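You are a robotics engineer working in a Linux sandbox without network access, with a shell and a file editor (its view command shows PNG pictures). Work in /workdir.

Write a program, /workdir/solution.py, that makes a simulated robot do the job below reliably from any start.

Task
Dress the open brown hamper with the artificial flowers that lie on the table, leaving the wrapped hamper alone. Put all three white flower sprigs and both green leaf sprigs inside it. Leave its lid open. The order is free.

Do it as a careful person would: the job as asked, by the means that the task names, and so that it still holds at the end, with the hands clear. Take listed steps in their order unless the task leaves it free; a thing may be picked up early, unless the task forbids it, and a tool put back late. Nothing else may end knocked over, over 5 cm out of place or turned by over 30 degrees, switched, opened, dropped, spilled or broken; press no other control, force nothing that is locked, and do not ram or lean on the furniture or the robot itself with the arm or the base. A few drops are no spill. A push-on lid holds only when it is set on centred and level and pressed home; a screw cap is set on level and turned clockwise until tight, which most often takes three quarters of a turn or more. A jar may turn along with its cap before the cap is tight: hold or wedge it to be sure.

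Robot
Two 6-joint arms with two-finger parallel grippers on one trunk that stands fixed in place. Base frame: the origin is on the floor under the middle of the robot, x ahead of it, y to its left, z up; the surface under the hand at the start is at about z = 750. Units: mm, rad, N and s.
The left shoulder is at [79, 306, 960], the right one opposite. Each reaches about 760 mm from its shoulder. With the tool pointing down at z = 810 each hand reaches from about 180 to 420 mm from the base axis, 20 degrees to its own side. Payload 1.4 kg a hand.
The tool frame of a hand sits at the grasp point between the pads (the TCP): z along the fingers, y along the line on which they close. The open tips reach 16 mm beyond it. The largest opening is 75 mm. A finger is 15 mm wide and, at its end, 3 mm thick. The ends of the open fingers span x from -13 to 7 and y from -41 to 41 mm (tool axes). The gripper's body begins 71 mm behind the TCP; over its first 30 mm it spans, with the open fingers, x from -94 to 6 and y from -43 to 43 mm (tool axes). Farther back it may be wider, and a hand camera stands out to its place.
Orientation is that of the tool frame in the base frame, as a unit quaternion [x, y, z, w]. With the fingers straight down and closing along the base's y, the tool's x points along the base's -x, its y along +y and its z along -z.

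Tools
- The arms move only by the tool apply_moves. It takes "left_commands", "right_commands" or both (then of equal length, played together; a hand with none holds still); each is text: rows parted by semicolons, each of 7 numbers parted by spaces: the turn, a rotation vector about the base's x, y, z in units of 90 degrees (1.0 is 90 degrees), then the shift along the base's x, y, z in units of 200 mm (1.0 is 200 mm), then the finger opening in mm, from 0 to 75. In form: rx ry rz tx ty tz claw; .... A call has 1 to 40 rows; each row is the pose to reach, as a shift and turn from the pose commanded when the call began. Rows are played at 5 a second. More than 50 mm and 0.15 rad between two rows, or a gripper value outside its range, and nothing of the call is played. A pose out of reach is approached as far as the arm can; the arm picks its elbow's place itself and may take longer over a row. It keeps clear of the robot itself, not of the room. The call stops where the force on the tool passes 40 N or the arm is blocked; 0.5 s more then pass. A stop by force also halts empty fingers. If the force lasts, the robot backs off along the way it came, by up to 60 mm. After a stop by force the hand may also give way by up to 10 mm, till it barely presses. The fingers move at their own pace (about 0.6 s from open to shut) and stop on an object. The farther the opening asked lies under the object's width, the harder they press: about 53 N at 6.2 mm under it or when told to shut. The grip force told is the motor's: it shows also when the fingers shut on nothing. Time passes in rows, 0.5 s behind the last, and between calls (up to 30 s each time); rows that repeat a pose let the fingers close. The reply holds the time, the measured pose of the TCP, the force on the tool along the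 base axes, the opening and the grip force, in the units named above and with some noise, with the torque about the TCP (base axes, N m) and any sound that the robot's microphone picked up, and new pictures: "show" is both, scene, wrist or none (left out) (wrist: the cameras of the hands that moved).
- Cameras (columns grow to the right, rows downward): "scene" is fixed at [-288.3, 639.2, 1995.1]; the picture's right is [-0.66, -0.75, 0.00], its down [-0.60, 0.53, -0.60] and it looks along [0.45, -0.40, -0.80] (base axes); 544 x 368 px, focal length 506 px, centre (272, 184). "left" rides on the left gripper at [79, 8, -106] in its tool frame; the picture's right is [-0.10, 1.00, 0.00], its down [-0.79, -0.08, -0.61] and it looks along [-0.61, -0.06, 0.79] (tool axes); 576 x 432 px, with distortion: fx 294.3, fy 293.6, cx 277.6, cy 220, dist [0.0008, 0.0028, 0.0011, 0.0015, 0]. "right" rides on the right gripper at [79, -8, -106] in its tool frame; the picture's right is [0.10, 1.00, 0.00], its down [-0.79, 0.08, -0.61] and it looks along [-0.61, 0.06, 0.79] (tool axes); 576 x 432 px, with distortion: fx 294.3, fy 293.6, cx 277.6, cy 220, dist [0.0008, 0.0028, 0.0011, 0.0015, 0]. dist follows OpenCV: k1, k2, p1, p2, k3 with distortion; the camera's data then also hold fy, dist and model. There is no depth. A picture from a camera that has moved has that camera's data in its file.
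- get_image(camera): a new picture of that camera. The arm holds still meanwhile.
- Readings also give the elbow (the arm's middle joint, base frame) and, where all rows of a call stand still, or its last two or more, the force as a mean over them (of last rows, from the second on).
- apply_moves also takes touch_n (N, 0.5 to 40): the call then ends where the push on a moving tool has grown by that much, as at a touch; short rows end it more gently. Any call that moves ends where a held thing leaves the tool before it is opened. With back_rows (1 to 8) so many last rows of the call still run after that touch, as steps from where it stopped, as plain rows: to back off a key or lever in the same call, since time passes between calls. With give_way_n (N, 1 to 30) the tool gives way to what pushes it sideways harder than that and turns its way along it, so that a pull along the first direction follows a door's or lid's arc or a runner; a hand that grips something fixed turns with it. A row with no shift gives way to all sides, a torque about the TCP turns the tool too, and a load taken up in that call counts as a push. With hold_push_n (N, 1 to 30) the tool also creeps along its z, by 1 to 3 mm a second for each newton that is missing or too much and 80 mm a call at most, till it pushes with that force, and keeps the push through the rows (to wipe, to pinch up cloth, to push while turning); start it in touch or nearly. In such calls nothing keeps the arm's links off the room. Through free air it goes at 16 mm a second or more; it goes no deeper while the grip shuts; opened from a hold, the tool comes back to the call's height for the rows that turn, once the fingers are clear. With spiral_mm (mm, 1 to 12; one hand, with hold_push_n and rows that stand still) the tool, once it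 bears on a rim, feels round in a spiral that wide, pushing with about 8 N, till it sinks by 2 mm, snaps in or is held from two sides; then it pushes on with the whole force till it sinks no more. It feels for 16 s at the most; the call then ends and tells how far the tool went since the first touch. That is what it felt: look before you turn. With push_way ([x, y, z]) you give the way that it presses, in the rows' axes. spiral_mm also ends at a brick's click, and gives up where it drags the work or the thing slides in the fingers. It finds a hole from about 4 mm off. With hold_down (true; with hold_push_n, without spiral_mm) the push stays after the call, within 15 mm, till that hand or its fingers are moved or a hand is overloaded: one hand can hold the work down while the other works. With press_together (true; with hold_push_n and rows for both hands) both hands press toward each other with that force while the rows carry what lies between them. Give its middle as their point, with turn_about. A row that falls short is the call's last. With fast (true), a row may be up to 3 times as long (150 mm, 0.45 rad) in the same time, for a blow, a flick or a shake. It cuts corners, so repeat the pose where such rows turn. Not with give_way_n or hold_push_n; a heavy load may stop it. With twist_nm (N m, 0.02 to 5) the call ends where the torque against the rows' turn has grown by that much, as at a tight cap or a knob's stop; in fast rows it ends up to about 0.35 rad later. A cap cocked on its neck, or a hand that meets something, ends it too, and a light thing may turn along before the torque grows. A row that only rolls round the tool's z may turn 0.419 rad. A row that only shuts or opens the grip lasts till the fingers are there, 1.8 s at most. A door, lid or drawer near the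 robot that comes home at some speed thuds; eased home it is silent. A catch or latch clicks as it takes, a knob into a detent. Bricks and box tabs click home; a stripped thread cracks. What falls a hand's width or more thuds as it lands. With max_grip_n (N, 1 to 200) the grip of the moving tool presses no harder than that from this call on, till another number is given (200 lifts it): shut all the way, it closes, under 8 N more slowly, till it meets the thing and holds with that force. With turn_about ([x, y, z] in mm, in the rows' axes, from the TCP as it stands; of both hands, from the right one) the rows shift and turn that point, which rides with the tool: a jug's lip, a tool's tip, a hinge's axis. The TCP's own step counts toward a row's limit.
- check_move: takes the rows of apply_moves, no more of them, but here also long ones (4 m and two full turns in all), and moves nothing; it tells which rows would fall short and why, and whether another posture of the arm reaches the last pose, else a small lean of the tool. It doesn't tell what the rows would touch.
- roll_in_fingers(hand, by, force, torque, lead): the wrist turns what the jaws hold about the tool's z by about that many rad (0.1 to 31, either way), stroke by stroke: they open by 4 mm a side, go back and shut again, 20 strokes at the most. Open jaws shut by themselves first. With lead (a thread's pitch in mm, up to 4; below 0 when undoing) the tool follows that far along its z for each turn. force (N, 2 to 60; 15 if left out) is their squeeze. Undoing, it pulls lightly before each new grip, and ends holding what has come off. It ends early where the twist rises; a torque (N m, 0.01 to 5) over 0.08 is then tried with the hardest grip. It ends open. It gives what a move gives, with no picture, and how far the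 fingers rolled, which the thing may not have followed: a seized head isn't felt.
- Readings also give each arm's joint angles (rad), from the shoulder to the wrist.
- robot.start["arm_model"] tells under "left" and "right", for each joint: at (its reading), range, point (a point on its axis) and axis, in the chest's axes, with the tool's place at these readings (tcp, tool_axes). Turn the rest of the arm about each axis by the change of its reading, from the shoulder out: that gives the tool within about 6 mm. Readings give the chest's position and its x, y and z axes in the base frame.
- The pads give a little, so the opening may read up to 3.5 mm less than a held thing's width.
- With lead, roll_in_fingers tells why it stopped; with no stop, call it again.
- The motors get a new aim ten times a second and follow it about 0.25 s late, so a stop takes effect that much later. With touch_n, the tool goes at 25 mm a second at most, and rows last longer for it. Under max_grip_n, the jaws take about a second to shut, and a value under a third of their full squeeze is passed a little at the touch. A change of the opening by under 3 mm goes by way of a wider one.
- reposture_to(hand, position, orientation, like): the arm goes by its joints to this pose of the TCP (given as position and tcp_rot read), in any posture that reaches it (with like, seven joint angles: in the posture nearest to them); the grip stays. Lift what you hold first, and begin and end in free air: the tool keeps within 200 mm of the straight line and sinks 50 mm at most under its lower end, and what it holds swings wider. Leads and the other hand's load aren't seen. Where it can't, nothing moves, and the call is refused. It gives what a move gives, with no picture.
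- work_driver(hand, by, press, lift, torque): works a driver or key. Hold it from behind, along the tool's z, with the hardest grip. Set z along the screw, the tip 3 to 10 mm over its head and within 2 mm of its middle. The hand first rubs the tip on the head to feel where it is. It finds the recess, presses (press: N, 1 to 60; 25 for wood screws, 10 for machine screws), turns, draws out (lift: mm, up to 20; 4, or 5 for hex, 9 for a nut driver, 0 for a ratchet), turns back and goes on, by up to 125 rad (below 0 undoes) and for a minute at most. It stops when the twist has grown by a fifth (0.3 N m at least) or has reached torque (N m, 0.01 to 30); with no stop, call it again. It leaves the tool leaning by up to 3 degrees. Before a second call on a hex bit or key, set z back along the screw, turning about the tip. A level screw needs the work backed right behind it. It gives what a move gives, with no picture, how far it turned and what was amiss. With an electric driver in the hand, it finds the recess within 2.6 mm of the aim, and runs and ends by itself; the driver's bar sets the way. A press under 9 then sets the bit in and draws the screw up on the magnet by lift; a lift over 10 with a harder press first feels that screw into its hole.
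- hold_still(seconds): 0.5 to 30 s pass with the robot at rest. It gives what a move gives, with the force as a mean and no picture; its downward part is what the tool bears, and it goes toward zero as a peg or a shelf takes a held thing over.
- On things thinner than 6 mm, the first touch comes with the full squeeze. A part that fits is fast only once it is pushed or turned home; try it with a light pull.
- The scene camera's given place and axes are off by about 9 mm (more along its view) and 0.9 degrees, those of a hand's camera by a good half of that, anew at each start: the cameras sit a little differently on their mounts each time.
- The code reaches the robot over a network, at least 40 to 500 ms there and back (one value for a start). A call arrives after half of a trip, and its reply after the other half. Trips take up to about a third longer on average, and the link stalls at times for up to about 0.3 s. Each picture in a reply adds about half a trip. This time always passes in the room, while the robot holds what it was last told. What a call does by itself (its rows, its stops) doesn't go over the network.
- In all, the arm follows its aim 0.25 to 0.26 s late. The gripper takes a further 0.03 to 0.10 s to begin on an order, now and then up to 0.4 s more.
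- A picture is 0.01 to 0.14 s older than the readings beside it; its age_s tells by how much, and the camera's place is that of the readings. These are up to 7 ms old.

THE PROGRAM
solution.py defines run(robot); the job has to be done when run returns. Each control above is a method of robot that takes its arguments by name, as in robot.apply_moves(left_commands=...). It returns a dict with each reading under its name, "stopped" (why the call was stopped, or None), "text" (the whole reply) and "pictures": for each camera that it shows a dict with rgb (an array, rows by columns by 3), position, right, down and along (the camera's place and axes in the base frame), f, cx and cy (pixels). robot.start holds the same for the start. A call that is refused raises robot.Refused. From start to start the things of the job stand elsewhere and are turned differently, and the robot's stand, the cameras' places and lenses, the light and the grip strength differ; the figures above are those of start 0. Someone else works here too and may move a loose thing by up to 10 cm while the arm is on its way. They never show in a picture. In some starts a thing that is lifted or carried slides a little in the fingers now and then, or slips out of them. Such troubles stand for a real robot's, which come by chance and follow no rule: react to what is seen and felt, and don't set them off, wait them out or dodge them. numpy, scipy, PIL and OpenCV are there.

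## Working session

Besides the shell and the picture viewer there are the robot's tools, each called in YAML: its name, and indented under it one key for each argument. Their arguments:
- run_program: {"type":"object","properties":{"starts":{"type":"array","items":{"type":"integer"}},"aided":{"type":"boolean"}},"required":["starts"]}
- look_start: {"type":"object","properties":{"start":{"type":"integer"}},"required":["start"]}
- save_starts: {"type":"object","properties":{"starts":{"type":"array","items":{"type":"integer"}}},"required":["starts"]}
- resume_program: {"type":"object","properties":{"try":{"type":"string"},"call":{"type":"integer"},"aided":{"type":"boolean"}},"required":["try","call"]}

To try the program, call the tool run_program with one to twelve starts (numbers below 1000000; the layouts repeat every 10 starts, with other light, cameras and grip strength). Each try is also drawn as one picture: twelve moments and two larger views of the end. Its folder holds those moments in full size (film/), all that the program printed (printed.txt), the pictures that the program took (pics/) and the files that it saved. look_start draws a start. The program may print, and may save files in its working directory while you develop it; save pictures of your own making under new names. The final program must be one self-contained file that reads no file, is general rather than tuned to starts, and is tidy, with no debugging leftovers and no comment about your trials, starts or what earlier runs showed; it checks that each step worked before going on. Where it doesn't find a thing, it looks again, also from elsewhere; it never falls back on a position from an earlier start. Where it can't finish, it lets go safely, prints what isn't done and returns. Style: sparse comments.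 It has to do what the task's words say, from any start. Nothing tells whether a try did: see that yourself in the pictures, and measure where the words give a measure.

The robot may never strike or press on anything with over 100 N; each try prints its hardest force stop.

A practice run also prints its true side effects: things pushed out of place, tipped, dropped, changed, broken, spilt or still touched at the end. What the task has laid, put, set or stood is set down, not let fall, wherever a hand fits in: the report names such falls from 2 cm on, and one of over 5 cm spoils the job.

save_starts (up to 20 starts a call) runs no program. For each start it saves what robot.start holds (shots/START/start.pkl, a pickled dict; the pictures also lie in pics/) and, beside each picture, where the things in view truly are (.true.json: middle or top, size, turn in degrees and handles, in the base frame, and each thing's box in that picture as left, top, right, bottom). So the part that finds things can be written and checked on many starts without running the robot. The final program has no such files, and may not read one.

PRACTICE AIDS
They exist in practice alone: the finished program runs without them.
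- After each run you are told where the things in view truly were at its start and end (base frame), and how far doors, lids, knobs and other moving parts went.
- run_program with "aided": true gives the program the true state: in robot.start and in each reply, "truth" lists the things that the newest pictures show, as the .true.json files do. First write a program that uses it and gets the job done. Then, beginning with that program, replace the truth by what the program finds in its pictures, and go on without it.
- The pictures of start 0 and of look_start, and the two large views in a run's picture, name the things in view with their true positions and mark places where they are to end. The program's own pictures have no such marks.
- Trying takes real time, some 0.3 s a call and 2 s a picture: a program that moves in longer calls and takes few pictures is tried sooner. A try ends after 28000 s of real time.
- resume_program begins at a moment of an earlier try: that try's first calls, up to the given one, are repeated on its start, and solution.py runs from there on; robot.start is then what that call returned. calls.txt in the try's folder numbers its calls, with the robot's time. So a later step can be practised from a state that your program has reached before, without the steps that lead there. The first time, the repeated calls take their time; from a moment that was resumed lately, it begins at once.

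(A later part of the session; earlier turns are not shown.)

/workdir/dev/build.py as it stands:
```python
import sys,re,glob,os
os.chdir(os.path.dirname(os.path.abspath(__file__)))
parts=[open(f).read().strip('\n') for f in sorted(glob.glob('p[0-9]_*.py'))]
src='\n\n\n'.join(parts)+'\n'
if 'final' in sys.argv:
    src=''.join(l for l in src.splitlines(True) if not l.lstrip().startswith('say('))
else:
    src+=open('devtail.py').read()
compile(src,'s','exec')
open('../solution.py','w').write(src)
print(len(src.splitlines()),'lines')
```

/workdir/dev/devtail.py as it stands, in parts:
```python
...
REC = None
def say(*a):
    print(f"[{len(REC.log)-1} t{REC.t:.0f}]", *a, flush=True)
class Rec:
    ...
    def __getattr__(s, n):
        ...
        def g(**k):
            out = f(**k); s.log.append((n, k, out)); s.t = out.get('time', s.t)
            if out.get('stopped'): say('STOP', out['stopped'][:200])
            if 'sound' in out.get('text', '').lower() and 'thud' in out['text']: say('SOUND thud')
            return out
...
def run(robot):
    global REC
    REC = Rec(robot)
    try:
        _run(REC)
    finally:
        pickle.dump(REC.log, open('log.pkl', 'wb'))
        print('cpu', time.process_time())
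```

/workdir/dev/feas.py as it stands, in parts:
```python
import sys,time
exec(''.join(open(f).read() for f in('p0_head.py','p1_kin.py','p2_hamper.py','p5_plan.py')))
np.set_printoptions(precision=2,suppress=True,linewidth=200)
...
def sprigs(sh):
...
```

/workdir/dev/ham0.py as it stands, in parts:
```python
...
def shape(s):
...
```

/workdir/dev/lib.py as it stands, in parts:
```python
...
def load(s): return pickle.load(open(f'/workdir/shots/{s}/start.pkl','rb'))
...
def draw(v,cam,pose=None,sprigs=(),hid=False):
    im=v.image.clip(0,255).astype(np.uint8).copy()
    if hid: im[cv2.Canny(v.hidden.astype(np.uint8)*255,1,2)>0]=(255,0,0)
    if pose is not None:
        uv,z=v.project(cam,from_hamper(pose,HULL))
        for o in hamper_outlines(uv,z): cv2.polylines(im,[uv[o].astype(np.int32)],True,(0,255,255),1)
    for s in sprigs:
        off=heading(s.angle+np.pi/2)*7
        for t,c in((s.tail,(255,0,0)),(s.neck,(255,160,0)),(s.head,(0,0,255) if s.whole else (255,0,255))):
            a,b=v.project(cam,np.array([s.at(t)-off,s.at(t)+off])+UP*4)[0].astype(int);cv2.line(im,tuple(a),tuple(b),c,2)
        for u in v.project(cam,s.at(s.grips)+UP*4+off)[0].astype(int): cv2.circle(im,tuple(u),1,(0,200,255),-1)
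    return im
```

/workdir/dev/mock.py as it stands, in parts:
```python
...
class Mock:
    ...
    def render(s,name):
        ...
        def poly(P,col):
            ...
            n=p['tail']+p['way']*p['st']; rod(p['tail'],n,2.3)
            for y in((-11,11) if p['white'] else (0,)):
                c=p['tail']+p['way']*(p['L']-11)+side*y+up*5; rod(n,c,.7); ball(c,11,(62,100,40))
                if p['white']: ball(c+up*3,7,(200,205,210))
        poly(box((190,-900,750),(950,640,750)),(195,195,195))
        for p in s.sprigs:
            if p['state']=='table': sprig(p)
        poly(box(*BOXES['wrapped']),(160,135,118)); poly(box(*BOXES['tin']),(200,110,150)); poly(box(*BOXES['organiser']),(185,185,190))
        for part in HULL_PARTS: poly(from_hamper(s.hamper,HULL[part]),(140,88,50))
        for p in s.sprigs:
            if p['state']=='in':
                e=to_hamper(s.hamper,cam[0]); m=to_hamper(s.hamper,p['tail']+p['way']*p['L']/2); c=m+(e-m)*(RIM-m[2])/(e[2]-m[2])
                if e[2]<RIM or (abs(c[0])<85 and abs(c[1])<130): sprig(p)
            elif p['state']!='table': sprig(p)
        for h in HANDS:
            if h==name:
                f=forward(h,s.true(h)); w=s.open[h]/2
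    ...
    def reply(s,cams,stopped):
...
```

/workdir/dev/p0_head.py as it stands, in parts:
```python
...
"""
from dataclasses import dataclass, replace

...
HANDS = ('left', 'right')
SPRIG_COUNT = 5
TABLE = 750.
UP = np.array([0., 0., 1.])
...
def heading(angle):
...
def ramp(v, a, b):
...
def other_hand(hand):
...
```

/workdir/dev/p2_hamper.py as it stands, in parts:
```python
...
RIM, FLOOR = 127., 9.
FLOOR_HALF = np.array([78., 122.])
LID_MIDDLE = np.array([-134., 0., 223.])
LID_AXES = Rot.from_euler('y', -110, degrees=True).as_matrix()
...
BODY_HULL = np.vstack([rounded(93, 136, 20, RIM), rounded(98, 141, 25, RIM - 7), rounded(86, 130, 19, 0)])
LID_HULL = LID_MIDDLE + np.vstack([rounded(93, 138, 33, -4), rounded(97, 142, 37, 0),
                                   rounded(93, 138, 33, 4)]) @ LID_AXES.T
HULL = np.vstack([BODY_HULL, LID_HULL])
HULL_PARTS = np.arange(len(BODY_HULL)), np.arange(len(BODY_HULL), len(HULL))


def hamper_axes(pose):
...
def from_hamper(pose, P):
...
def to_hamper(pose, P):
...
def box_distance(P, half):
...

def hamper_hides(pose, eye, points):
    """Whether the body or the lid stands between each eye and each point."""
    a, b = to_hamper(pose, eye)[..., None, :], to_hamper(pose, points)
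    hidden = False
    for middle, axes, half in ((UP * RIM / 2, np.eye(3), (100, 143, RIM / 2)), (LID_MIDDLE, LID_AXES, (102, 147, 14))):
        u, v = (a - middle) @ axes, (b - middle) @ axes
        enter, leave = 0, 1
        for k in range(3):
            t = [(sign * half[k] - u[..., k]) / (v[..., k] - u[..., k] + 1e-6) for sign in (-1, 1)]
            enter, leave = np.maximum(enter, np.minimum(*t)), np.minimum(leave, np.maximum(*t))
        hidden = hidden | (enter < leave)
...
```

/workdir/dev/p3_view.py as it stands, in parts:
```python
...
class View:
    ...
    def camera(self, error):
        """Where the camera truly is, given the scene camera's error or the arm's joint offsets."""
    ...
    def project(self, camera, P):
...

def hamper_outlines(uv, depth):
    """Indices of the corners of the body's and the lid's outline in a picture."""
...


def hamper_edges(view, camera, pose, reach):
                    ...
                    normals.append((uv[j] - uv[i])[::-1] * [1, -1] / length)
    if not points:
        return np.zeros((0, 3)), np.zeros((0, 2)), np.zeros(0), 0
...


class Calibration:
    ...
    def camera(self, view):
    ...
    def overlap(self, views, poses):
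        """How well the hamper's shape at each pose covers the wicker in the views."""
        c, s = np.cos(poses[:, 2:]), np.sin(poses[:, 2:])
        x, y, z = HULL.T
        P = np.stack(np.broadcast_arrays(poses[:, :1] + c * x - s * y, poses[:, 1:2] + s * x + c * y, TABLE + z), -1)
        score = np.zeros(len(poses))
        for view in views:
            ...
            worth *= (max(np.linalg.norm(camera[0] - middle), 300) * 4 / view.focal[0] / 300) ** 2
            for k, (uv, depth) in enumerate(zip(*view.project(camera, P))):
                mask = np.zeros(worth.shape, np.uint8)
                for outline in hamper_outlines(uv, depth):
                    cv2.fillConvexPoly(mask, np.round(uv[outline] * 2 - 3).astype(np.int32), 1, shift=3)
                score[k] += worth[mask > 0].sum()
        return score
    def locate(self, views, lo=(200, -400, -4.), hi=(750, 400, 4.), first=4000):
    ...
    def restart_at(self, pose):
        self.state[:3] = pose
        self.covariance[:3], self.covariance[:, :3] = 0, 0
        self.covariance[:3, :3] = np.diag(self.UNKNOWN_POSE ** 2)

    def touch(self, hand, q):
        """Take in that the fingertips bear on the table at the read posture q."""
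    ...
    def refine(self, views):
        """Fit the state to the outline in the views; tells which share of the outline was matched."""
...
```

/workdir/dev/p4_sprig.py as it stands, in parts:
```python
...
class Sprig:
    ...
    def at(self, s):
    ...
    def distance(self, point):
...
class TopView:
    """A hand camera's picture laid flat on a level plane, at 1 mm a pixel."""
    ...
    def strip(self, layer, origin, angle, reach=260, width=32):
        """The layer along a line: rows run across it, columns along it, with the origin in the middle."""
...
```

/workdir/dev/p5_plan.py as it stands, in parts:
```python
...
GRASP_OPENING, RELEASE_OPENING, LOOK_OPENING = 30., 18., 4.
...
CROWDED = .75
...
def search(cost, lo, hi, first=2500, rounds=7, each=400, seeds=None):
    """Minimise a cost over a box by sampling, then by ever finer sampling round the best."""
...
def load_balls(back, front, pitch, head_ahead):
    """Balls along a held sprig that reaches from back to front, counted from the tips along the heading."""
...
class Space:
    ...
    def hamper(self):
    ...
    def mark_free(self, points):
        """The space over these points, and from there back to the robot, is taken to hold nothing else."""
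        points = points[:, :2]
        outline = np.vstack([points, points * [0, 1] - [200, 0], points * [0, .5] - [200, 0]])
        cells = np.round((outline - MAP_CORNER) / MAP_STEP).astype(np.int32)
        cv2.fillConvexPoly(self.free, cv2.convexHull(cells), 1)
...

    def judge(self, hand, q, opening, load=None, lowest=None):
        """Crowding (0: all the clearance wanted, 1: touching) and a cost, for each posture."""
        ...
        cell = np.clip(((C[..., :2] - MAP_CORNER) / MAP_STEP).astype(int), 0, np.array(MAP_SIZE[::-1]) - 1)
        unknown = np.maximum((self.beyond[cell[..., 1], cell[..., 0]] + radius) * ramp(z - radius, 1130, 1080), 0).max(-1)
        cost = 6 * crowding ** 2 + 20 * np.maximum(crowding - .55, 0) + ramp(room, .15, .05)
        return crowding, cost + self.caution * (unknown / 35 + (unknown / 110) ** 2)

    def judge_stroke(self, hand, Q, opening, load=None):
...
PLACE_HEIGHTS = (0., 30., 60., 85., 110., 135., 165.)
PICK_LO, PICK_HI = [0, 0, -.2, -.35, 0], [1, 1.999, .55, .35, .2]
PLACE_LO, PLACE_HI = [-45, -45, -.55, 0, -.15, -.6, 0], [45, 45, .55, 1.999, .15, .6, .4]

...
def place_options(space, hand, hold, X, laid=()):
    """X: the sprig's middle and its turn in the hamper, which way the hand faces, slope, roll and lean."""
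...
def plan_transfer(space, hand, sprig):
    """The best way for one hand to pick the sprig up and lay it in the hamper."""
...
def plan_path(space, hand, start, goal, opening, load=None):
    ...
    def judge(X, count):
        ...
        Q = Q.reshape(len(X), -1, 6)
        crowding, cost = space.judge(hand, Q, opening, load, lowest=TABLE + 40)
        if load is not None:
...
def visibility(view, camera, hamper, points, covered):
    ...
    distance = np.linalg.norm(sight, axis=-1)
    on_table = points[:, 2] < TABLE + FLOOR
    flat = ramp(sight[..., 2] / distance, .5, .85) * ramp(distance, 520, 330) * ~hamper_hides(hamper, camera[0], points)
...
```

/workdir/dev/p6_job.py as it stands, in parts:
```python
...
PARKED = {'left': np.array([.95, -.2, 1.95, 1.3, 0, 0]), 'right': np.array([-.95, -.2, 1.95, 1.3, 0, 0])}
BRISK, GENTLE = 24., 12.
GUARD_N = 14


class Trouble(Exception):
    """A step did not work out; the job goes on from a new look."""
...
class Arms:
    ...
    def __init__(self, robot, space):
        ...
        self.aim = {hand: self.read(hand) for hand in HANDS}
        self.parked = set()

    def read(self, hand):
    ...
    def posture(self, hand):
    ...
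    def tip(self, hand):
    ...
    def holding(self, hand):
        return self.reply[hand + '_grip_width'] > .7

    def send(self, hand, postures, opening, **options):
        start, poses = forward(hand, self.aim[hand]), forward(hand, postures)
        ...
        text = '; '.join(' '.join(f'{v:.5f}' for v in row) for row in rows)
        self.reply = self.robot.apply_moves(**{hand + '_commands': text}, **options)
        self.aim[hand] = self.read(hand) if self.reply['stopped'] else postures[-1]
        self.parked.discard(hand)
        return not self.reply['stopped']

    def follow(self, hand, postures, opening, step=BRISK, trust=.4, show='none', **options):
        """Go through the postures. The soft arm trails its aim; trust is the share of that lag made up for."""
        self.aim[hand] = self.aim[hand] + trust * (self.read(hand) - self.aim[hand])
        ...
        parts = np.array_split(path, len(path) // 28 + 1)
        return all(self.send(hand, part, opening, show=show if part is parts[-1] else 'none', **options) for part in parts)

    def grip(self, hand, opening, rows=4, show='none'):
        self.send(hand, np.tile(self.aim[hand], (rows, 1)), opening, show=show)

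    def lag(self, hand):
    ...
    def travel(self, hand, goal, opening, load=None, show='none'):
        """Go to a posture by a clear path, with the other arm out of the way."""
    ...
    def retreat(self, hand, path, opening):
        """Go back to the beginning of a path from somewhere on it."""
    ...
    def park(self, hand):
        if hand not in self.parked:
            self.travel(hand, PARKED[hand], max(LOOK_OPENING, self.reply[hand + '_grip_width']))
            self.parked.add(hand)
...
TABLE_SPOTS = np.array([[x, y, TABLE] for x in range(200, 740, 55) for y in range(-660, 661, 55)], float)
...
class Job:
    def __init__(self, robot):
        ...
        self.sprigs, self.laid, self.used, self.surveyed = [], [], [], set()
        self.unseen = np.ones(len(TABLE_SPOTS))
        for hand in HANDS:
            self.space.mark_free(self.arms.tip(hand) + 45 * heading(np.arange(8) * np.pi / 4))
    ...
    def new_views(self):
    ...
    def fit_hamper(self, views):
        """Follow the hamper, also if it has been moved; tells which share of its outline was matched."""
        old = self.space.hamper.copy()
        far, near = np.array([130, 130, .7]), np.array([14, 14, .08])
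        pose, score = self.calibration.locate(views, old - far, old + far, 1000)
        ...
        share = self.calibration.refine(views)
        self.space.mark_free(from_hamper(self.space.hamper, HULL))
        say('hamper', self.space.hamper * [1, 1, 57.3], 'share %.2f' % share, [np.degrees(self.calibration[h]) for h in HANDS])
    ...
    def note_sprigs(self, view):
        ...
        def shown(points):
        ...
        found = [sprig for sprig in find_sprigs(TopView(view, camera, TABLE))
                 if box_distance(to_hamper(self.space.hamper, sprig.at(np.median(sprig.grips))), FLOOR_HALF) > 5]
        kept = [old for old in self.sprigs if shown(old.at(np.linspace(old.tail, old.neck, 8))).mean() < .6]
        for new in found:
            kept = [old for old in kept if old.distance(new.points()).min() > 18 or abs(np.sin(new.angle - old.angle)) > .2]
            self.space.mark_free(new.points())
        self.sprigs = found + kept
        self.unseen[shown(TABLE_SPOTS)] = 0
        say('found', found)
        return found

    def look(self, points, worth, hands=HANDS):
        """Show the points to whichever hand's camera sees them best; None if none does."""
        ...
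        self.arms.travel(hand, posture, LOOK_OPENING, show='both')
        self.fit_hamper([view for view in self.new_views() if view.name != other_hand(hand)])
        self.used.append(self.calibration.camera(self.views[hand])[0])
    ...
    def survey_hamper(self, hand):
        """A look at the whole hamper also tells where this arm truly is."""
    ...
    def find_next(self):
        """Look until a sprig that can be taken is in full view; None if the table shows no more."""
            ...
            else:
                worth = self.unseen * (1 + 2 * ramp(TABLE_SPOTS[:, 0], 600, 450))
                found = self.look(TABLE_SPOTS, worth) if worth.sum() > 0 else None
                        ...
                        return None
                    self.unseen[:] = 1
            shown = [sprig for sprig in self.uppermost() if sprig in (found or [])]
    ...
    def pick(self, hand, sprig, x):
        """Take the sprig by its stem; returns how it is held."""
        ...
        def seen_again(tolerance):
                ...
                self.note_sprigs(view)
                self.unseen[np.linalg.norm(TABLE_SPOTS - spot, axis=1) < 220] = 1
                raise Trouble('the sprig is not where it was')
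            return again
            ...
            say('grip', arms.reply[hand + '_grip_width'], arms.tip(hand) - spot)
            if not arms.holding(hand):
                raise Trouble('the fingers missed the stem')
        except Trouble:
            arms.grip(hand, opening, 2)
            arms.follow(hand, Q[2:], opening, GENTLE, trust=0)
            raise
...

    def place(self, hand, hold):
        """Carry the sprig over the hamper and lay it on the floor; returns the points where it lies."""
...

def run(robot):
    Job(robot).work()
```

View /workdir/runs/005_start2/film.png

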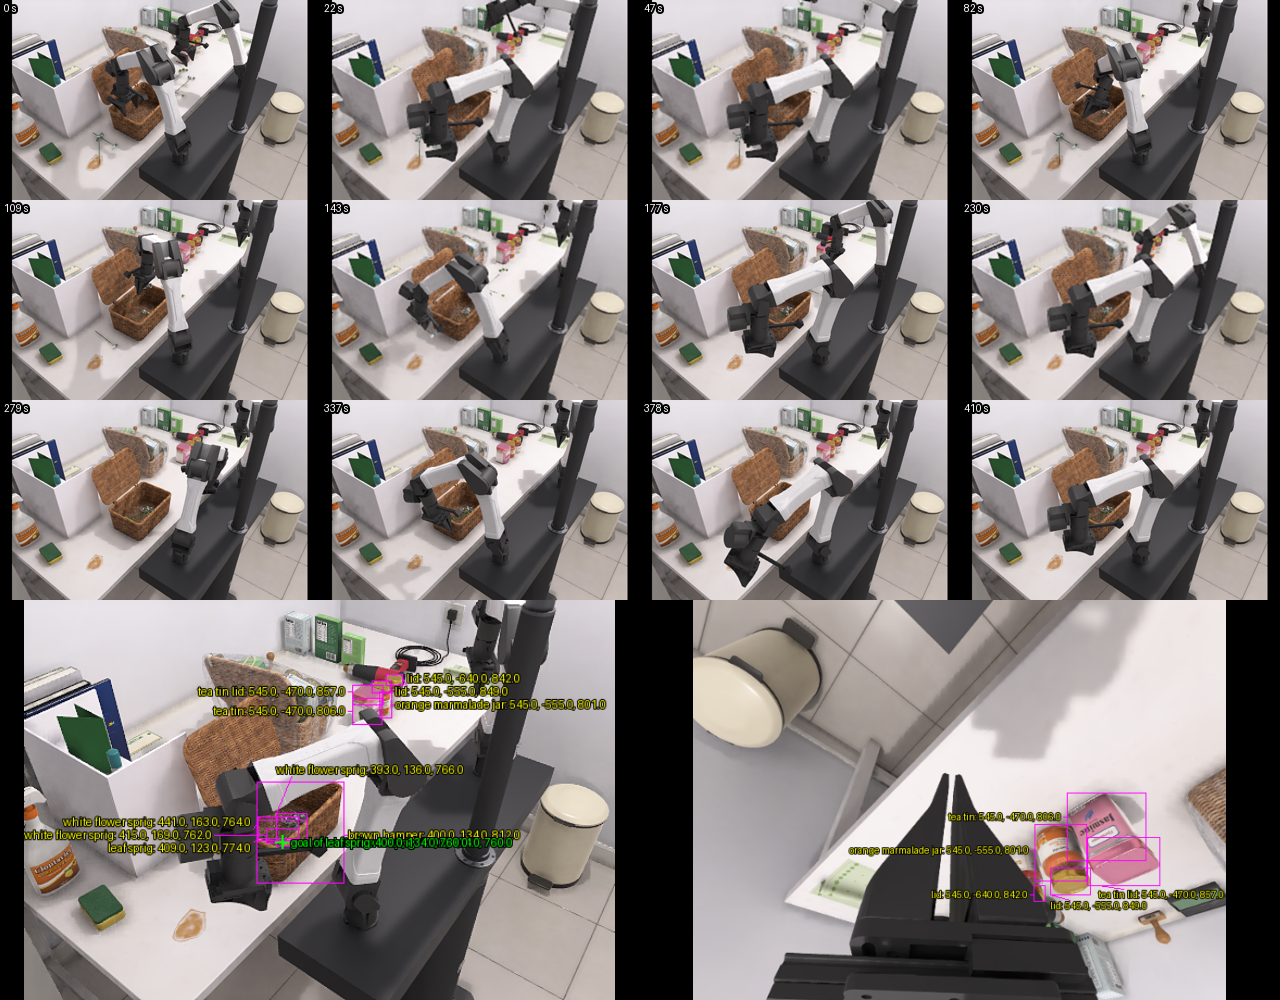

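```bash
cd /workdir/dev
python3 - <<'EOF'
s=open('p5_plan.py').read()
s=s.replace('''        points = points[:, :2]
        outline = np.vstack([points, points * [0, 1] - [200, 0], points * [0, .5] - [200, 0]])
''','''        points = np.vstack([points[:, :2] + shift for shift in ([0, 0], [-40, 45], [-40, -45])])
        outline = np.vstack([points, points * [0, 1] - [200, 0], points * [0, .5] - [200, 0]])
''')
s=s.replace('''        unknown = np.maximum((self.beyond[cell[..., 1], cell[..., 0]] + radius) * ramp(z - radius, 1130, 1080), 0).max(-1)
        cost = 6 * crowding ** 2 + 20 * np.maximum(crowding - .55, 0) + ramp(room, .15, .05)
        return crowding, cost + self.caution * (unknown / 35 + (unknown / 110) ** 2)
''','''        unknown = np.maximum(self.beyond[cell[..., 1], cell[..., 0]] + radius + 8, 0) * ramp(z - radius, 1130, 1080)
        of_hand, of_arm = (part.max(-1) for part in np.split(unknown, [tool.shape[-2]], -1))
        cost = 6 * crowding ** 2 + 20 * np.maximum(crowding - .55, 0) + ramp(room, .15, .05)
        return crowding, cost + self.caution * (of_hand / 60 + of_arm / 25 + (unknown.max(-1) / 130) ** 2)
''')
s=s.replace("PICK_LO, PICK_HI = [0, 0, -.2, -.35, 0], [1, 1.999, .55, .35, .2]","PICK_LO, PICK_HI = [0, 0, -.3, -.55, 0], [1, 1.999, .8, .55, .2]")
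s=s.replace("PLACE_LO, PLACE_HI = [-45, -45, -.55, 0, -.15, -.6, 0], [45, 45, .55, 1.999, .15, .6, .4]","PLACE_LO, PLACE_HI = [-45, -45, -.55, 0, -.35, -.7, 0], [45, 45, .55, 1.999, .35, .7, .4]")
open('p5_plan.py','w').write(s)

s=open('p6_job.py').read()
s=s.replace("GUARD_N = 14\n","")
s=s.replace("self.travel(hand, PARKED[hand], max(LOOK_OPENING, self.reply[hand + '_grip_width']))","self.travel(hand, PARKED[hand], RELEASE_OPENING)")
s=s.replace("show='none', **options):\n        \"\"\"Go through","show='none'):\n        \"\"\"Go through")
s=s.replace("show=show if part is parts[-1] else 'none', **options) for part in parts)","show if part is parts[-1] else 'none') for part in parts)")
s=s.replace("def send(self, hand, postures, opening, **options):","def send(self, hand, postures, opening, show='none'):")
s=s.replace("text}, **options)","text}, show=show)")
a=s.index("    def place(self, hand, hold):")
b=s.index("def run(robot)")
s=s[:a]+'''    def carry(self, hand, goal, hold, show='none'):
        self.arms.travel(hand, goal, 0, load_balls(*hold), show)
        self.check_held(hand)

    def check_held(self, hand):
        if not self.arms.holding(hand):
            self.suspect(self.arms.tip(hand))
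            raise Trouble('the sprig slipped out of the fingers')

    def hover(self, hand, hold, avoid):
        """Bring the sprig over the hamper, and plan its last way down from a look at the hamper from there."""
        x, settled = None, False

        def options(X):
            return place_options(self.space, hand, np.tile(hold, (len(X), 1)), X, avoid)

        def cost(X):
            return options(X)['cost'] + (0 if x is None else 2 * np.abs(X - x)[:, 2:4].sum(1))

        for _ in range(5):
            x, _ = search(cost, PLACE_LO, PLACE_HI, first=4000, seeds=None if x is None else x[None])
            option = {name: value[0] for name, value in options(x[None]).items()}
            say('place', x * [1, 1, 57, 1, 57, 57, 57], 'cost %.1f crowding %.2f' % (option['cost'], option['crowding']))
            if option['crowding'] > CROWDED + .1:
                raise Trouble('no room for the hand in the hamper')
            if settled and np.abs(option['Q'][-1] - self.arms.posture(hand)).max() < .15:
                return option
            pose = self.space.hamper.copy()
            self.carry(hand, option['Q'][-1], hold, 'both')
            share = self.fit_hamper(self.new_views())
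            settled = share > .35 and (np.abs(self.space.hamper - pose) < [25, 25, .12]).all()
        raise Trouble('the hamper could not be made out')

    def place(self, hand, hold):
        """Lay the held sprig on the hamper's floor, or on the sprigs that lie there."""
        arms, avoid = self.arms, list(self.laid)
        for highest in (22, 22, 40):
            option = self.hover(hand, hold, avoid)
            Q = option['Q']
            for part in (Q[:1:-1], Q[1::-1]):
                free = arms.follow(hand, part, 0, GENTLE) and np.linalg.norm(arms.lag(hand)) < 18
                say('down', arms.tip(hand) - option['tip'], arms.lag(hand), arms.reply[hand + '_ft_force'])
                if not free:
                    break
            if arms.holding(hand) and np.linalg.norm(arms.tip(hand) - option['tip']) < highest + 6:
                break
            arms.retreat(hand, Q[::-1], 0)
            self.check_held(hand)
            avoid += [to_hamper(self.space.hamper, option['tip'][None])[:, :2]] * 3
        else:
            raise Trouble('the hand does not get down into the hamper')
        arms.grip(hand, RELEASE_OPENING, 3)
        arms.follow(hand, Q[1:], RELEASE_OPENING, 16, trust=0, show='wrist')
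        view, = self.new_views()
        floor = TopView(view, self.calibration.camera(view), TABLE + FLOOR)
        green = floor.strip(floor.green, option['tip'], option['yaw'], reach=90, width=40)
        say('laid', (green.sum(0) > 1).sum())
        if (green.sum(0) > 1).sum() < 30:
            self.suspect(option['tip'])
            raise Trouble('the sprig is not to be seen in the hamper')
        points = option['tip'] + np.linspace(*hold[:2], 9)[:, None] * heading(option['yaw'])
        self.laid.append(to_hamper(self.space.hamper, points)[:, :2])

    def put_back(self, hand, Q, hold):
        self.carry(hand, Q[-1], hold)
        self.arms.follow(hand, Q[-2::-1], 0, GENTLE)
        self.arms.grip(hand, RELEASE_OPENING, 3)
        self.arms.follow(hand, Q[1:], RELEASE_OPENING, GENTLE)

    def transfer(self, sprig):
        plans = {hand: plan_transfer(self.space, hand, sprig) for hand in HANDS}
        hand = min(plans, key=lambda hand: plans[hand][1])
        x, cost, *crowding = plans[hand]
        say('transfer', hand, sprig, x[:5] * [100, 1, 57, 57, 57], 'cost %.1f' % cost, np.array(crowding) * 100)
        if max(crowding) > CROWDED:
            sprig.misses += 1
            raise Trouble('no hand has room to move the sprig')
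        self.survey_hamper(hand)
        Q, hold = self.pick(hand, sprig, x[:len(PICK_LO)])
        self.sprigs = [other for other in self.sprigs if other.distance(sprig.origin) > 5]
        try:
            self.place(hand, hold)
        except Trouble:
            self.suspect(sprig.origin)
            if self.arms.holding(hand):
                self.put_back(hand, Q, hold)
            raise

    def work(self):
        for _ in range(SPRIG_COUNT + 10):
            if len(self.laid) == SPRIG_COUNT:
                break
            try:
                sprig = self.find_next()
                if sprig is None:
                    break
                self.transfer(sprig)
            except Trouble as trouble:
                print(f'{trouble}; looking again')
        for hand in HANDS:
            self.arms.park(hand)
        print(f'{len(self.laid)} of {SPRIG_COUNT} sprigs are in the hamper')


'''+s[b:]
s=s.replace("            sprig.misses += 1\n","")
s=s.replace('''        if not arms.holding(hand):
            arms.follow(hand, Q[2:], opening, GENTLE)
            raise Trouble('the sprig slipped as it was lifted')
        return hold
''','''        if not arms.holding(hand):
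            arms.follow(hand, Q[2:], opening, GENTLE)
        self.check_held(hand)
        return Q, hold
''')
s=s.replace('''                self.unseen[np.linalg.norm(TABLE_SPOTS - spot, axis=1) < 220] = 1
''','''                self.suspect(spot)
''')
s=s.replace('''    def look(self, points''','''    def suspect(self, point):
        """A sprig may have come to lie anywhere near this point."""
        near = np.linalg.norm((TABLE_SPOTS - point)[:, :2], axis=1) < 170
        self.unseen[near], self.likely[near] = True, 6

    def look(self, points''')
s=s.replace("        self.unseen = np.ones(len(TABLE_SPOTS))\n","        self.unseen = np.ones(len(TABLE_SPOTS), bool)\n        self.likely = .3 + ramp(TABLE_SPOTS[:, 0], 600, 450) * ramp(np.abs(TABLE_SPOTS[:, 1]), 650, 450)\n")
s=s.replace("            self.space.mark_free(new.points())\n","            self.space.mark_free(new.points())\n            self.likely[new.distance(TABLE_SPOTS) < 90] = 6\n")
s=s.replace("        self.unseen[shown(TABLE_SPOTS)] = 0\n","        self.unseen &= ~shown(TABLE_SPOTS)\n")
s=s.replace("worth = self.unseen * (1 + 2 * ramp(TABLE_SPOTS[:, 0], 600, 450))","worth = self.unseen * self.likely")
s=s.replace("self.unseen[:] = 1","self.unseen[:] = True")
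s=s.replace("self.fit_hamper([view for view in self.new_views() if view.name != other_hand(hand)])","self.fit_hamper(self.new_views())")
open('p6_job.py','w').write(s)
s=open('devtail.py').read()
s=s.replace('''    print(f"[{len(REC.log)-1} t{REC.t:.0f}]", *a, flush=True)''','''    print(f"[{len(REC.log)-1} t{REC.t:.0f}]", *a, file=open('say.txt', 'a'))''')
s=s.replace("if out.get('stopped'): say('STOP', out['stopped'][:200])","if out.get('stopped'): say('STOP', out['stopped'][:200]); print(len(s.log)-1, out['stopped'][:130])")
s=s.replace("        print('cpu', time.process_time())\n","")
open('devtail.py','w').write(s)
EOF
python3 - <<'EOF'
import pickle
log=pickle.load(open('/workdir/runs/005_start2/log.pkl','rb'))
print(log[13][2]['pictures'].keys(), log[15][2]['text'][:900])
import collections
c=collections.Counter()
for n,k,r in log:
    for l in r.get('text','').splitlines():
        if 'sound' in l.lower() or 'thud' in l or 'heard' in l: print(l[:200])
EOF
python3 build.py; export OMP_NUM_THREADS=1 OPENBLAS_NUM_THREADS=1; (python3 mock.py 0 1 2 3 4 > /tmp/m1.txt 2>&1 &  python3 mock.py 5 6 7 8 9 > /tmp/m2.txt 2>&1; wait); cat /tmp/m1.txt /tmp/m2.txt | cut -c1-400
```

```text
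dict_keys(['scene', 'right']) time: 56.1
left_position: [169.5, 455.3, 990.2]
left_tcp_rot: [-0.456, 0.889, 0.014, 0.028]
left_ft_force: [0.5, 0.5, 0.7]
left_torque: [0.01, 0.04, -0.02]
left_grip_width: 74.9
left_grasp_force: 0.1
left_joint angles: [-0.956, -0.202, 0.0, 1.957, 1.325, 1.569, -0.007]
left_elbow: [41.0, 273.1, 1219.2]
right_position: [400.8, 153.7, 909.7]
right_tcp_rot: [-0.628, 0.73, -0.001, 0.269]
right_ft_force: [0.7, 1.2, 0.3]
right_torque: [0.01, -0.02, -0.02]
right_grip_width: 2.6
right_grasp_force: 51.2
right_joint angles: [1.005, 0.92, 0.0, 0.838, 0.859, 1.724, -0.456]
right_elbow: [183.1, -106.0, 1119.9]
right joints allow a turn about the tool's z of: [2.618, -1.571]
chest position: [0.0, -0.1, 960.2]
chest axes: [[1.0, 0.0, 0.0], [0.0, 1.0, 0.0], [0.0, 0.0, 1.0]]
stopped in row 2 (right hand): the force on the tool changed by as much as was asked; the commanded pose now lies on the row's line
heard: thud
heard: thud
heard: thud
1253 lines
RESULT 0 0 None 5 t239 calls 70 pics 42 cpu 20 {'joint': 9, 'hamper': (16, 14), 'organiser': (23, 2), 'wrapped': (32, 1), 'tin': (35, 61), 'jar': (115, 62), 'arms': (133, 16)} falls [2, 6, 4, 4, 7] ['5 of 5 sprigs are in the hamper']
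RESULT 1 1 None 5 t242 calls 71 pics 42 cpu 19 {'joint': 9, 'hamper': (10, 38), 'organiser': (24, 34), 'wrapped': (51, 63), 'tin': (38, 61), 'jar': (117, 63), 'arms': (222, 57)} falls [5, 2, 2, 5, 7] ['5 of 5 sprigs are in the hamper']
RESULT 2 2 None 5 t236 calls 72 pics 48 cpu 21 {'joint': 9, 'hamper': (4, 1), 'organiser': (43, 36), 'wrapped': (52, 63), 'tin': (44, 63), 'jar': (129, 63), 'arms': (119, 3)} falls [8, 3, 6, 8, 7] ['5 of 5 sprigs are in the hamper']
RESULT 3 3 None 5 t398 calls 105 pics 66 cpu 33 {'joint': 9, 'hamper': (5, 32), 'organiser': (35, 74), 'wrapped': (27, 30), 'tin': (42, 44), 'jar': (129, 44), 'arms': (188, 21)} falls [10, 15, 9, 5, 5] ['the sprig slipped out of the fingers; looking again', '4 of 5 sprigs are in the hamper']
RESULT 4 4 None 5 t243 calls 73 pics 44 cpu 21 {'joint': 9, 'hamper': (13, 18), 'organiser': (6, 63), 'wrapped': (57, 50), 'tin': (43, 50), 'jar': (129, 49), 'arms': (348, 66)} falls [4, 7, 5, 4, 5] ['5 of 5 sprigs are in the hamper']
RESULT 5 5 None 5 t256 calls 74 pics 48 cpu 22 {'joint': 9, 'hamper': (9, 39), 'organiser': (24, 16), 'wrapped': (50, 41), 'tin': (44, 67), 'jar': (124, 65), 'arms': (256, 38)} falls [4, 4, 5, 5, 6] ['5 of 5 sprigs are in the hamper']
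RESULT 6 6 None 5 t249 calls 76 pics 52 cpu 23 {'joint': 9, 'hamper': (12, 27), 'organiser': (44, 69), 'wrapped': (60, 34), 'tin': (44, 34), 'jar': (128, 34), 'arms': (196, 41)} falls [6, 3, 4, 5, 7] ['5 of 5 sprigs are in the hamper']
RESULT 7 7 None 5 t316 calls 88 pics 60 cpu 27 {'joint': 9, 'hamper': (8, 57), 'organiser': (-10, 81), 'wrapped': (50, 52), 'tin': (41, 51), 'jar': (129, 53), 'arms': (262, 61)} falls [5, 12, 4, 7, 5] ['5 of 5 sprigs are in the hamper']
RESULT 8 8 None 5 t234 calls 70 pics 44 cpu 20 {'joint': 9, 'hamper': (11, 36), 'organiser': (41, 34), 'wrapped': (52, 60), 'tin': (44, 62), 'jar': (124, 60), 'arms': (213, 64)} falls [4, 3, 4, 6, 7] ['5 of 5 sprigs are in the hamper']
RESULT 9 9 None 5 t227 calls 67 pics 42 cpu 20 {'joint': 9, 'hamper': (11, 37), 'organiser': (34, 60), 'wrapped': (50, 33), 'tin': (43, 32), 'jar': (129, 32), 'arms': (313, 14)} falls [3, 5, 4, 4, 5] ['5 of 5 sprigs are in the hamper']
```

```bash
cd /workdir/dev; export OMP_NUM_THREADS=1 OPENBLAS_NUM_THREADS=1; (python3 mock.py 3 > /tmp/m1.txt 2>&1 &  python3 mock.py 7 > /tmp/m2.txt 2>&1; wait); grep -v "hamper \[\|match" /tmp/m1.txt | grep -B12 -A3 slipped | cut -c1-200; echo;  grep -v "hamper \[\|match" /tmp/m2.txt | tail -32 | cut -c1-200
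```

```text
[21 t84] transfer right <[406. -95.] a181 L175 st132 r22 W> [50.3  1.7 40.6 17.4  7.5] cost 7.9 [19.2 44.8]
[25 t105] again (array([-2. , -0.2,  0. ]), 1)
[26 t108] again (array([2. , 0.2, 0. ]), 0)
[26 t108] low [-6.1 -3.2 24.1] offset 0.0
[27 t110] pressed [ 1.1  1.4 -4.3] [1.1 1.3 9.7] [0. 0. 0.]
[28 t111] grip 2.7 [ 1.1  1.6 -4.5]
[29 t114] place [ 15.4 -33.3 -16.6   1.1   5.7  10.3   9.2] cost 2.5 crowding 0.49
[31 t126] hamper moved [447.2 127.5   1.6] [456.7  94.8   1.8]
[31 t126] place [ 10.  -32.1 -19.9   1.1   2.9   9.8   8.8] cost 1.3 crowding 0.37
[32 t129] down [-3.4 -0.5 59.3] [-3.5 -0.4 -0.9] [0. 0. 0.]
[33 t132] down [1.  3.5 5.2] [0.7 3.4 5.2] [0. 0. 0.]
[35 t137] laid 0
the sprig slipped out of the fingers; looking again
[37 t146] look right gain 0.97 cost -18.9
[38 t151] found [<[ 469. -234.] a275 L221 st163 r22 W>]
[38 t151] transfer right <[ 469. -234.] a275 L221 st163 r22 W> [ 75.6   1.7  -3.2 -11.4   9.2] cost 4.7 [-0. 31.]

[59 t203] laid 158
[59 t203] look right gain 0.24 cost -4.4
[60 t206] found []
[60 t206] look right gain 0.20 cost -3.5
[62 t215] found []
[62 t215] look left gain 0.12 cost -2.0
[64 t226] found []
[64 t226] look left gain 0.10 cost -1.6
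[65 t231] found []
[65 t231] look left gain 0.07 cost -1.0
[66 t235] found []
[66 t235] look right gain 0.02 cost -0.3
[69 t249] found []
[69 t249] look left gain 0.03 cost -0.3
[71 t255] found [<[525. 303.] a181 L107 st104 r22>]
[71 t255] look left gain 0.92 cost -15.4
[72 t260] found [<[494. 305.] a180 L170 st126 r22>]
[72 t260] look left gain 0.73 cost -14.2
[74 t268] found [<[497. 305.] a181 L164 st127 r22 W>]
[74 t268] transfer left <[497. 305.] a181 L164 st127 r22 W> [ 75.9   2.   11.4 -16.6   3.2] cost 7.5 [53. -0.]
[76 t277] again (array([ 0. , -0.7,  0. ]), -1)
[77 t279] again (array([0. , 0.1, 0. ]), 0)
[77 t279] low [-0.4  0.7 28. ] offset 0.5
[78 t281] pressed [ 4.6  0.2 -1. ] [ 4.5  0.2 12.9] [0. 0. 0.]
[79 t283] grip 2.7 [ 4.7  0.  -1.3]
[80 t286] place [ 34.4  16.5  -2.9   0.1   0.3 -11.8   1. ] cost 0.3 crowding 0.02
[82 t297] place [ 39.2  12.7  -2.9   0.1   0.4 -14.3   0.4] cost 0.3 crowding 0.04
[83 t300] down [ 3.5 -0.1 64.9] [ 3.3 -0.2  4.9] [0. 0. 0.]
[84 t302] down [ 2.8 -0.5  2.8] [ 2.7 -0.5  2.8] [0. 0. 0.]
[86 t307] laid 132
5 of 5 sprigs are in the hamper
RESULT 7 7 None 5 t316 calls 88 pics 60 cpu 31 {'joint': 9, 'hamper': (8, 57), 'organiser': (-10, 81), 'wrapped': (50, 52), 'tin': (41, 51), 'jar': (129, 53), 'arms': (262, 61)} falls [5, 12, 4, 7, 5]
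```

```bash
cd /workdir/dev; python3 - <<'EOF'
s=open('p2_hamper.py').read()
s=s.replace("HULL_PARTS = np.arange(len(BODY_HULL)), np.arange(len(BODY_HULL), len(HULL))\n","")
s=s.replace("FLOOR_HALF = np.array([78., 122.])","MOUTH_HALF = np.array([84., 127.])")
a=s.index("def hamper_hides")
s=s[:a]+'''def in_hamper(pose, P):
    return box_distance(to_hamper(pose, P), MOUTH_HALF) < 0


def hamper_hides(pose, eye, points):
    """Whether a wall or the lid stands between each eye and each point."""
    a, b = to_hamper(pose, eye)[..., None, :], to_hamper(pose, points)

    def crosses(u, v, half):
        enter, leave = 0, 1
        for k in range(3):
            t = [(sign * half[k] - u[..., k]) / (v[..., k] - u[..., k] + 1e-6) for sign in (-1, 1)]
            enter, leave = np.maximum(enter, np.minimum(*t)), np.minimum(leave, np.maximum(*t))
        return enter < leave

    wall = np.where(in_hamper(pose, points), ~crosses(a - UP * RIM, b - UP * RIM, (*MOUTH_HALF, .1)),
                    crosses(a, b, (100, 143, RIM)))
    return wall | crosses((a - LID_MIDDLE) @ LID_AXES, (b - LID_MIDDLE) @ LID_AXES, (102, 147, 14))
'''
open('p2_hamper.py','w').write(s)

s=open('p3_view.py').read()
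a=s.index("def hamper_outlines"); b=s.index("    if not points:")
s=s[:a]+'''def hamper_outlines(view, camera, pose):
    """The body's and the lid's outline in a picture: corners in the hamper's frame, their pixels and depths."""
    eye = to_hamper(pose, camera[0]), hamper_axes(pose).T @ camera[1]
    outlines = []
    for part in (BODY_HULL, LID_HULL):
        ahead = (part - eye[0]) @ eye[1][:, 2] - 25
        front, behind = ahead > 0, ahead <= 0
        if behind.any():
            t = ahead[front, None] / (ahead[front, None] - ahead[behind])
            cuts = part[front, None] + t[..., None] * (part[behind] - part[front, None])
            part = np.vstack([part[front], cuts.reshape(-1, 3)])
        if len(part):
            uv, depth = view.project(eye, part)
            corners = cv2.convexHull(uv.astype(np.float32), returnPoints=False)[:, 0]
            outlines.append((part[corners], uv[corners].astype(np.float32), depth[corners]))
    return outlines


def hamper_edges(view, camera, pose, reach):
    """Points of the model's outline, with the normal and the place of the wicker's edge next to each."""
    outlines = hamper_outlines(view, camera, pose)
    points, spots, normals = [], [], []
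    for corners, uv, depth in outlines:
        for j in range(len(uv)):
            i, length = j - 1, np.linalg.norm(uv[j] - uv[j - 1])
            count = int(length / 9 + .6)
            t = (np.arange(count) + .5) / max(count, 1)
            along = uv[i] + np.outer(t, uv[j] - uv[i])
            inside = ((along > 0) & (along < view.size)).all(1)
            for share, spot in zip((t * depth[i] / (t * depth[i] + (1 - t) * depth[j]))[inside], along[inside]):
                if all(cv2.pointPolygonTest(other, tuple(spot), True) < -3 for _, other, _ in outlines if other is not uv):
                    points.append(corners[i] + share * (corners[j] - corners[i]))
                    spots.append(spot)
                    normals.append((uv[j] - uv[i])[::-1] * [1, -1] / length)
'''+s[b:]
a=s.index("        c, s = np.cos(poses[:, 2:])"); b=s.index("        score = np.zeros(len(poses))")
s=s[:a]+s[b:]
s=s.replace('''            for k, (uv, depth) in enumerate(zip(*view.project(camera, P))):
                mask = np.zeros(worth.shape, np.uint8)
                for outline in hamper_outlines(uv, depth):
                    cv2.fillConvexPoly(mask, np.round(uv[outline] * 2 - 3).astype(np.int32), 1, shift=3)
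''','''            for k, pose in enumerate(poses):
                mask = np.zeros(worth.shape, np.uint8)
                for _, uv, _ in hamper_outlines(view, camera, pose):
                    cv2.fillConvexPoly(mask, np.round(uv * 2 - 3).astype(np.int32), 1, shift=3)
''')
s=s.replace('''        self.state[:3] = pose
        self.covariance[:3], self.covariance[:, :3] = 0, 0
''','''        self.state, self.covariance = np.r_[pose, self.state[3:]], self.covariance.copy()
        self.covariance[:3], self.covariance[:, :3] = 0, 0
''')
s=s.replace('''    def touch(self''','''    def follow(self, views):
        """Refine, but start anew from a better place nearby if the hamper has been moved."""
        old, moved = self['hamper'], copy(self)
        far, near = np.array([130, 130, .7]), np.array([14, 14, .08])
        pose, score = self.locate(views, old - far, old + far, 800)
        staying = self.locate(views, old - near, old + near, 160)[1]
        share = self.refine(views)
        if (np.abs(pose - old) > 1.5 * near).any() and score > 1.03 * staying + .01:
            moved.restart_at(pose)
            new_share = moved.refine(views)
            say('hamper moved?', old, pose, moved['hamper'], '%.2f %.2f %.2f %.2f' % (score, staying, new_share, share))
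            if new_share > max(share - .03, .5):
                self.state, self.covariance, share = moved.state, moved.covariance, new_share
        return share

    def touch(self''')
open('p3_view.py','w').write(s)
s=open('p0_head.py').read()
s=s.replace("from dataclasses","from copy import copy\nfrom dataclasses")
open('p0_head.py','w').write(s)

s=open('p5_plan.py').read()
s=s.replace("def judge(self, hand, q, opening, load=None, lowest=None):","def judge(self, hand, q, opening, load=None, lowest=None, caution=1.):")
s=s.replace("cost + self.caution * (of_hand","cost + caution * self.caution * (of_hand")
s=s.replace("crowding, cost = space.judge(hand, Q, opening, load, lowest=TABLE + 40)","crowding, cost = space.judge(hand, Q, opening, load, lowest=TABLE + 40, caution=2.5)")
s=s.replace("on_table = points[:, 2] < TABLE + FLOOR","on_table = points[:, 2] < TABLE + 50")
open('p5_plan.py','w').write(s)

s=open('p6_job.py').read()
a=s.index("        old = self.space.hamper.copy()\n        far, near"); b=s.index("        self.space.mark_free(from_hamper")
s=s[:a]+"        share = self.calibration.follow(views)\n"+s[b:]
s=s.replace('''        """Follow the hamper, also if it has been moved; tells which share of its outline was matched."""\n''','')
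s=s.replace("if box_distance(to_hamper(self.space.hamper, sprig.at(np.median(sprig.grips))), FLOOR_HALF) > 5]","if not in_hamper(self.space.hamper, sprig.at(np.median(sprig.grips)))]")
a=s.index("        kept = [old for old"); b=s.index("        say('found'")
s=s[:a]+'''        self.unseen &= ~shown(TABLE_SPOTS)
        earlier, self.sprigs = self.sprigs, list(found)
        for old in earlier:
            if any(old.distance(new.points()).min() < 18 and abs(np.sin(new.angle - old.angle)) < .2 for new in found):
                continue
            if shown(old.at(np.linspace(old.tail, old.neck, 8))).mean() < .6:
                self.sprigs.append(old)
            else:
                self.suspect(old.origin)
        for new in found:
            self.space.mark_free(new.points())
            self.likely[new.distance(TABLE_SPOTS) < 90] = 6
'''+s[b:]
s=s.replace("        return self.reply[hand + '_grip_width'] > .7","        return self.opening[hand] == 0 and self.reply[hand + '_grip_width'] > .7")
s=s.replace("        self.parked = set()\n","        self.opening = dict.fromkeys(HANDS, 75)\n        self.parked = set()\n")
s=s.replace("        self.parked.discard(hand)\n","        self.opening[hand] = opening\n        self.parked.discard(hand)\n")
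a=s.index("        view, = self.new_views()\n        floor = TopView"); b=s.index("    def put_back")
s=s[:a]+'''        self.new_views()
        points = option['tip'] + np.linspace(*hold[:2], 9)[:, None] * heading(option['yaw'])
        if not self.shows_laid(hand, points):
            self.look(points, np.ones(len(points)), [hand])
            if not self.shows_laid(hand, points):
                self.suspect(option['tip'])
                raise Trouble('the sprig is not to be seen in the hamper')
        self.laid.append(to_hamper(self.space.hamper, points)[:, :2])

    def shows_laid(self, hand, points):
        view, way = self.views[hand], points[-1] - points[0]
        floor = TopView(view, self.calibration.camera(view), TABLE + FLOOR)
        green = floor.strip(floor.green, points.mean(0), np.arctan2(way[1], way[0]), reach=90, width=40)
        say('laid', (green.sum(0) > 1).sum())
        return (green.sum(0) > 1).sum() > 40

'''+s[b:]
open('p6_job.py','w').write(s)
s=open('lib.py').read()
s=s.replace('''        uv,z=v.project(cam,from_hamper(pose,HULL))
        for o in hamper_outlines(uv,z): cv2.polylines(im,[uv[o].astype(np.int32)],True,(0,255,255),1)''','''        for _,uv,_ in hamper_outlines(v,cam,pose): cv2.polylines(im,[uv.astype(np.int32)],True,(0,255,255),1)''')
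open('lib.py','w').write(s)
s=open('mock.py').read()
s=s.replace("for part in HULL_PARTS: poly(from_hamper(s.hamper,HULL[part]),(140,88,50))","for part in (BODY_HULL,LID_HULL): poly(from_hamper(s.hamper,part),(140,88,50))")
open('mock.py','w').write(s)
EOF
python3 build.py; export OMP_NUM_THREADS=1 OPENBLAS_NUM_THREADS=1; python3 t1.py 0 1 2 3 4 5 6 7 8 9 | grep coarse | cut -c1-70,120-;  (python3 mock.py 0 1 2 3 4 > /tmp/m1.txt 2>&1 &  python3 mock.py 5 6 7 8 9 > /tmp/m2.txt 2>&1; wait); cat /tmp/m1.txt /tmp/m2.txt | cut -c1-400 | sed "s/'joint': //; s/'tin.*falls/falls/"
```

```text
1288 lines
0 coarse [-6.7  4.6 -8.7] 0.40 fine [  1.7 -10.7  -0.9] 0.98 [-0.1  0.
1 coarse [-8.6 13.3 -0.4] 0.34 fine [-7.6 16.9  0.6] 0.98 [ 0.   0.  -
2 coarse [-18.3  -8.4 -10.6] 1.10 fine [-5.4 -3.2 -0.1] 0.72 [-0.4 -0.-0.8] t2.7
3 coarse [10.6  8.2 -6.2] 0.69 fine [-3.9  8.3 -0.2] 0.93 [ 0.   0.4  5] t2.8
4 coarse [-2.   2.7  0.9] 0.93 fine [1.1 3.3 0.3] 0.93 [-0.3  0.6  0.3t2.9
5 coarse [ 6.1 -2.1 -2.1] 0.52 fine [ 3.9  8.7 -0.3] 0.88 [0. 0. 0. 0.
6 coarse [-10.2  -1.7   5.7] 0.39 fine [-8.8  1.6  1.5] 0.79 [0. 0. 0.
7 coarse [ 3.6  3.9 -3. ] 0.50 fine [ 0.9  7.6 -0.6] 0.96 [ 0.2 -0.  -3] t2.8
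8 coarse [ 1.5 10.9 -8.5] 0.34 fine [14.  -0.8  0.6] 0.86 [-0.3  0.1  
9 coarse [23.9 12.  -5.4] 0.78 fine [ 5.1 -1.6 -0.9] 0.93 [ 0.5  0.2 -4] t2.9
RESULT 0 0 None 5 t242 calls 69 pics 44 cpu 28 {9, 'hamper': (14, 20), 'organiser': (23, 2), 'wrapped': (33, 1), falls [3, 6, 4, 3, 4] ['5 of 5 sprigs are in the hamper']
RESULT 1 1 None 5 t255 calls 73 pics 44 cpu 25 {9, 'hamper': (8, 38), 'organiser': (-18, 38), 'wrapped': (51, 62), falls [3, 4, 2, 7, 4] ['5 of 5 sprigs are in the hamper']
RESULT 2 2 None 5 t238 calls 68 pics 42 cpu 26 {9, 'hamper': (6, 1), 'organiser': (43, 36), 'wrapped': (60, 60), falls [5, 2, 4, 8, 6] ['5 of 5 sprigs are in the hamper']
RESULT 3 3 None 5 t304 calls 80 pics 42 cpu 30 {9, 'hamper': (6, 20), 'organiser': (43, 56), 'wrapped': (49, 72), falls [10, 12, 4, 7, 11] ['5 of 5 sprigs are in the hamper']
RESULT 4 4 None 5 t255 calls 75 pics 42 cpu 28 {9, 'hamper': (8, 53), 'organiser': (14, 67), 'wrapped': (51, 50), falls [3, 5, 8, 6, 6] ['5 of 5 sprigs are in the hamper']
RESULT 5 5 None 5 t274 calls 80 pics 50 cpu 31 {9, 'hamper': (10, 76), 'organiser': (37, 33), 'wrapped': (57, 72), falls [5, 5, 8, 6, 6] ['5 of 5 sprigs are in the hamper']
RESULT 6 6 None 5 t275 calls 79 pics 48 cpu 28 {9, 'hamper': (13, 29), 'organiser': (43, 70), 'wrapped': (52, 35), falls [5, 3, 5, 6, 7] ['5 of 5 sprigs are in the hamper']
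RESULT 7 7 None 5 t276 calls 78 pics 44 cpu 27 {9, 'hamper': (10, 43), 'organiser': (30, 43), 'wrapped': (59, 68), falls [6, 4, 4, 4, 4] ['5 of 5 sprigs are in the hamper']
RESULT 8 8 None 5 t252 calls 73 pics 42 cpu 27 {9, 'hamper': (6, 38), 'organiser': (3, 37), 'wrapped': (44, 51), falls [4, 4, 4, 6, 8] ['5 of 5 sprigs are in the hamper']
RESULT 9 9 None 5 t248 calls 74 pics 42 cpu 28 {9, 'hamper': (13, 38), 'organiser': (42, 66), 'wrapped': (56, 51), falls [3, 5, 5, 5, 6] ['5 of 5 sprigs are in the hamper']
```

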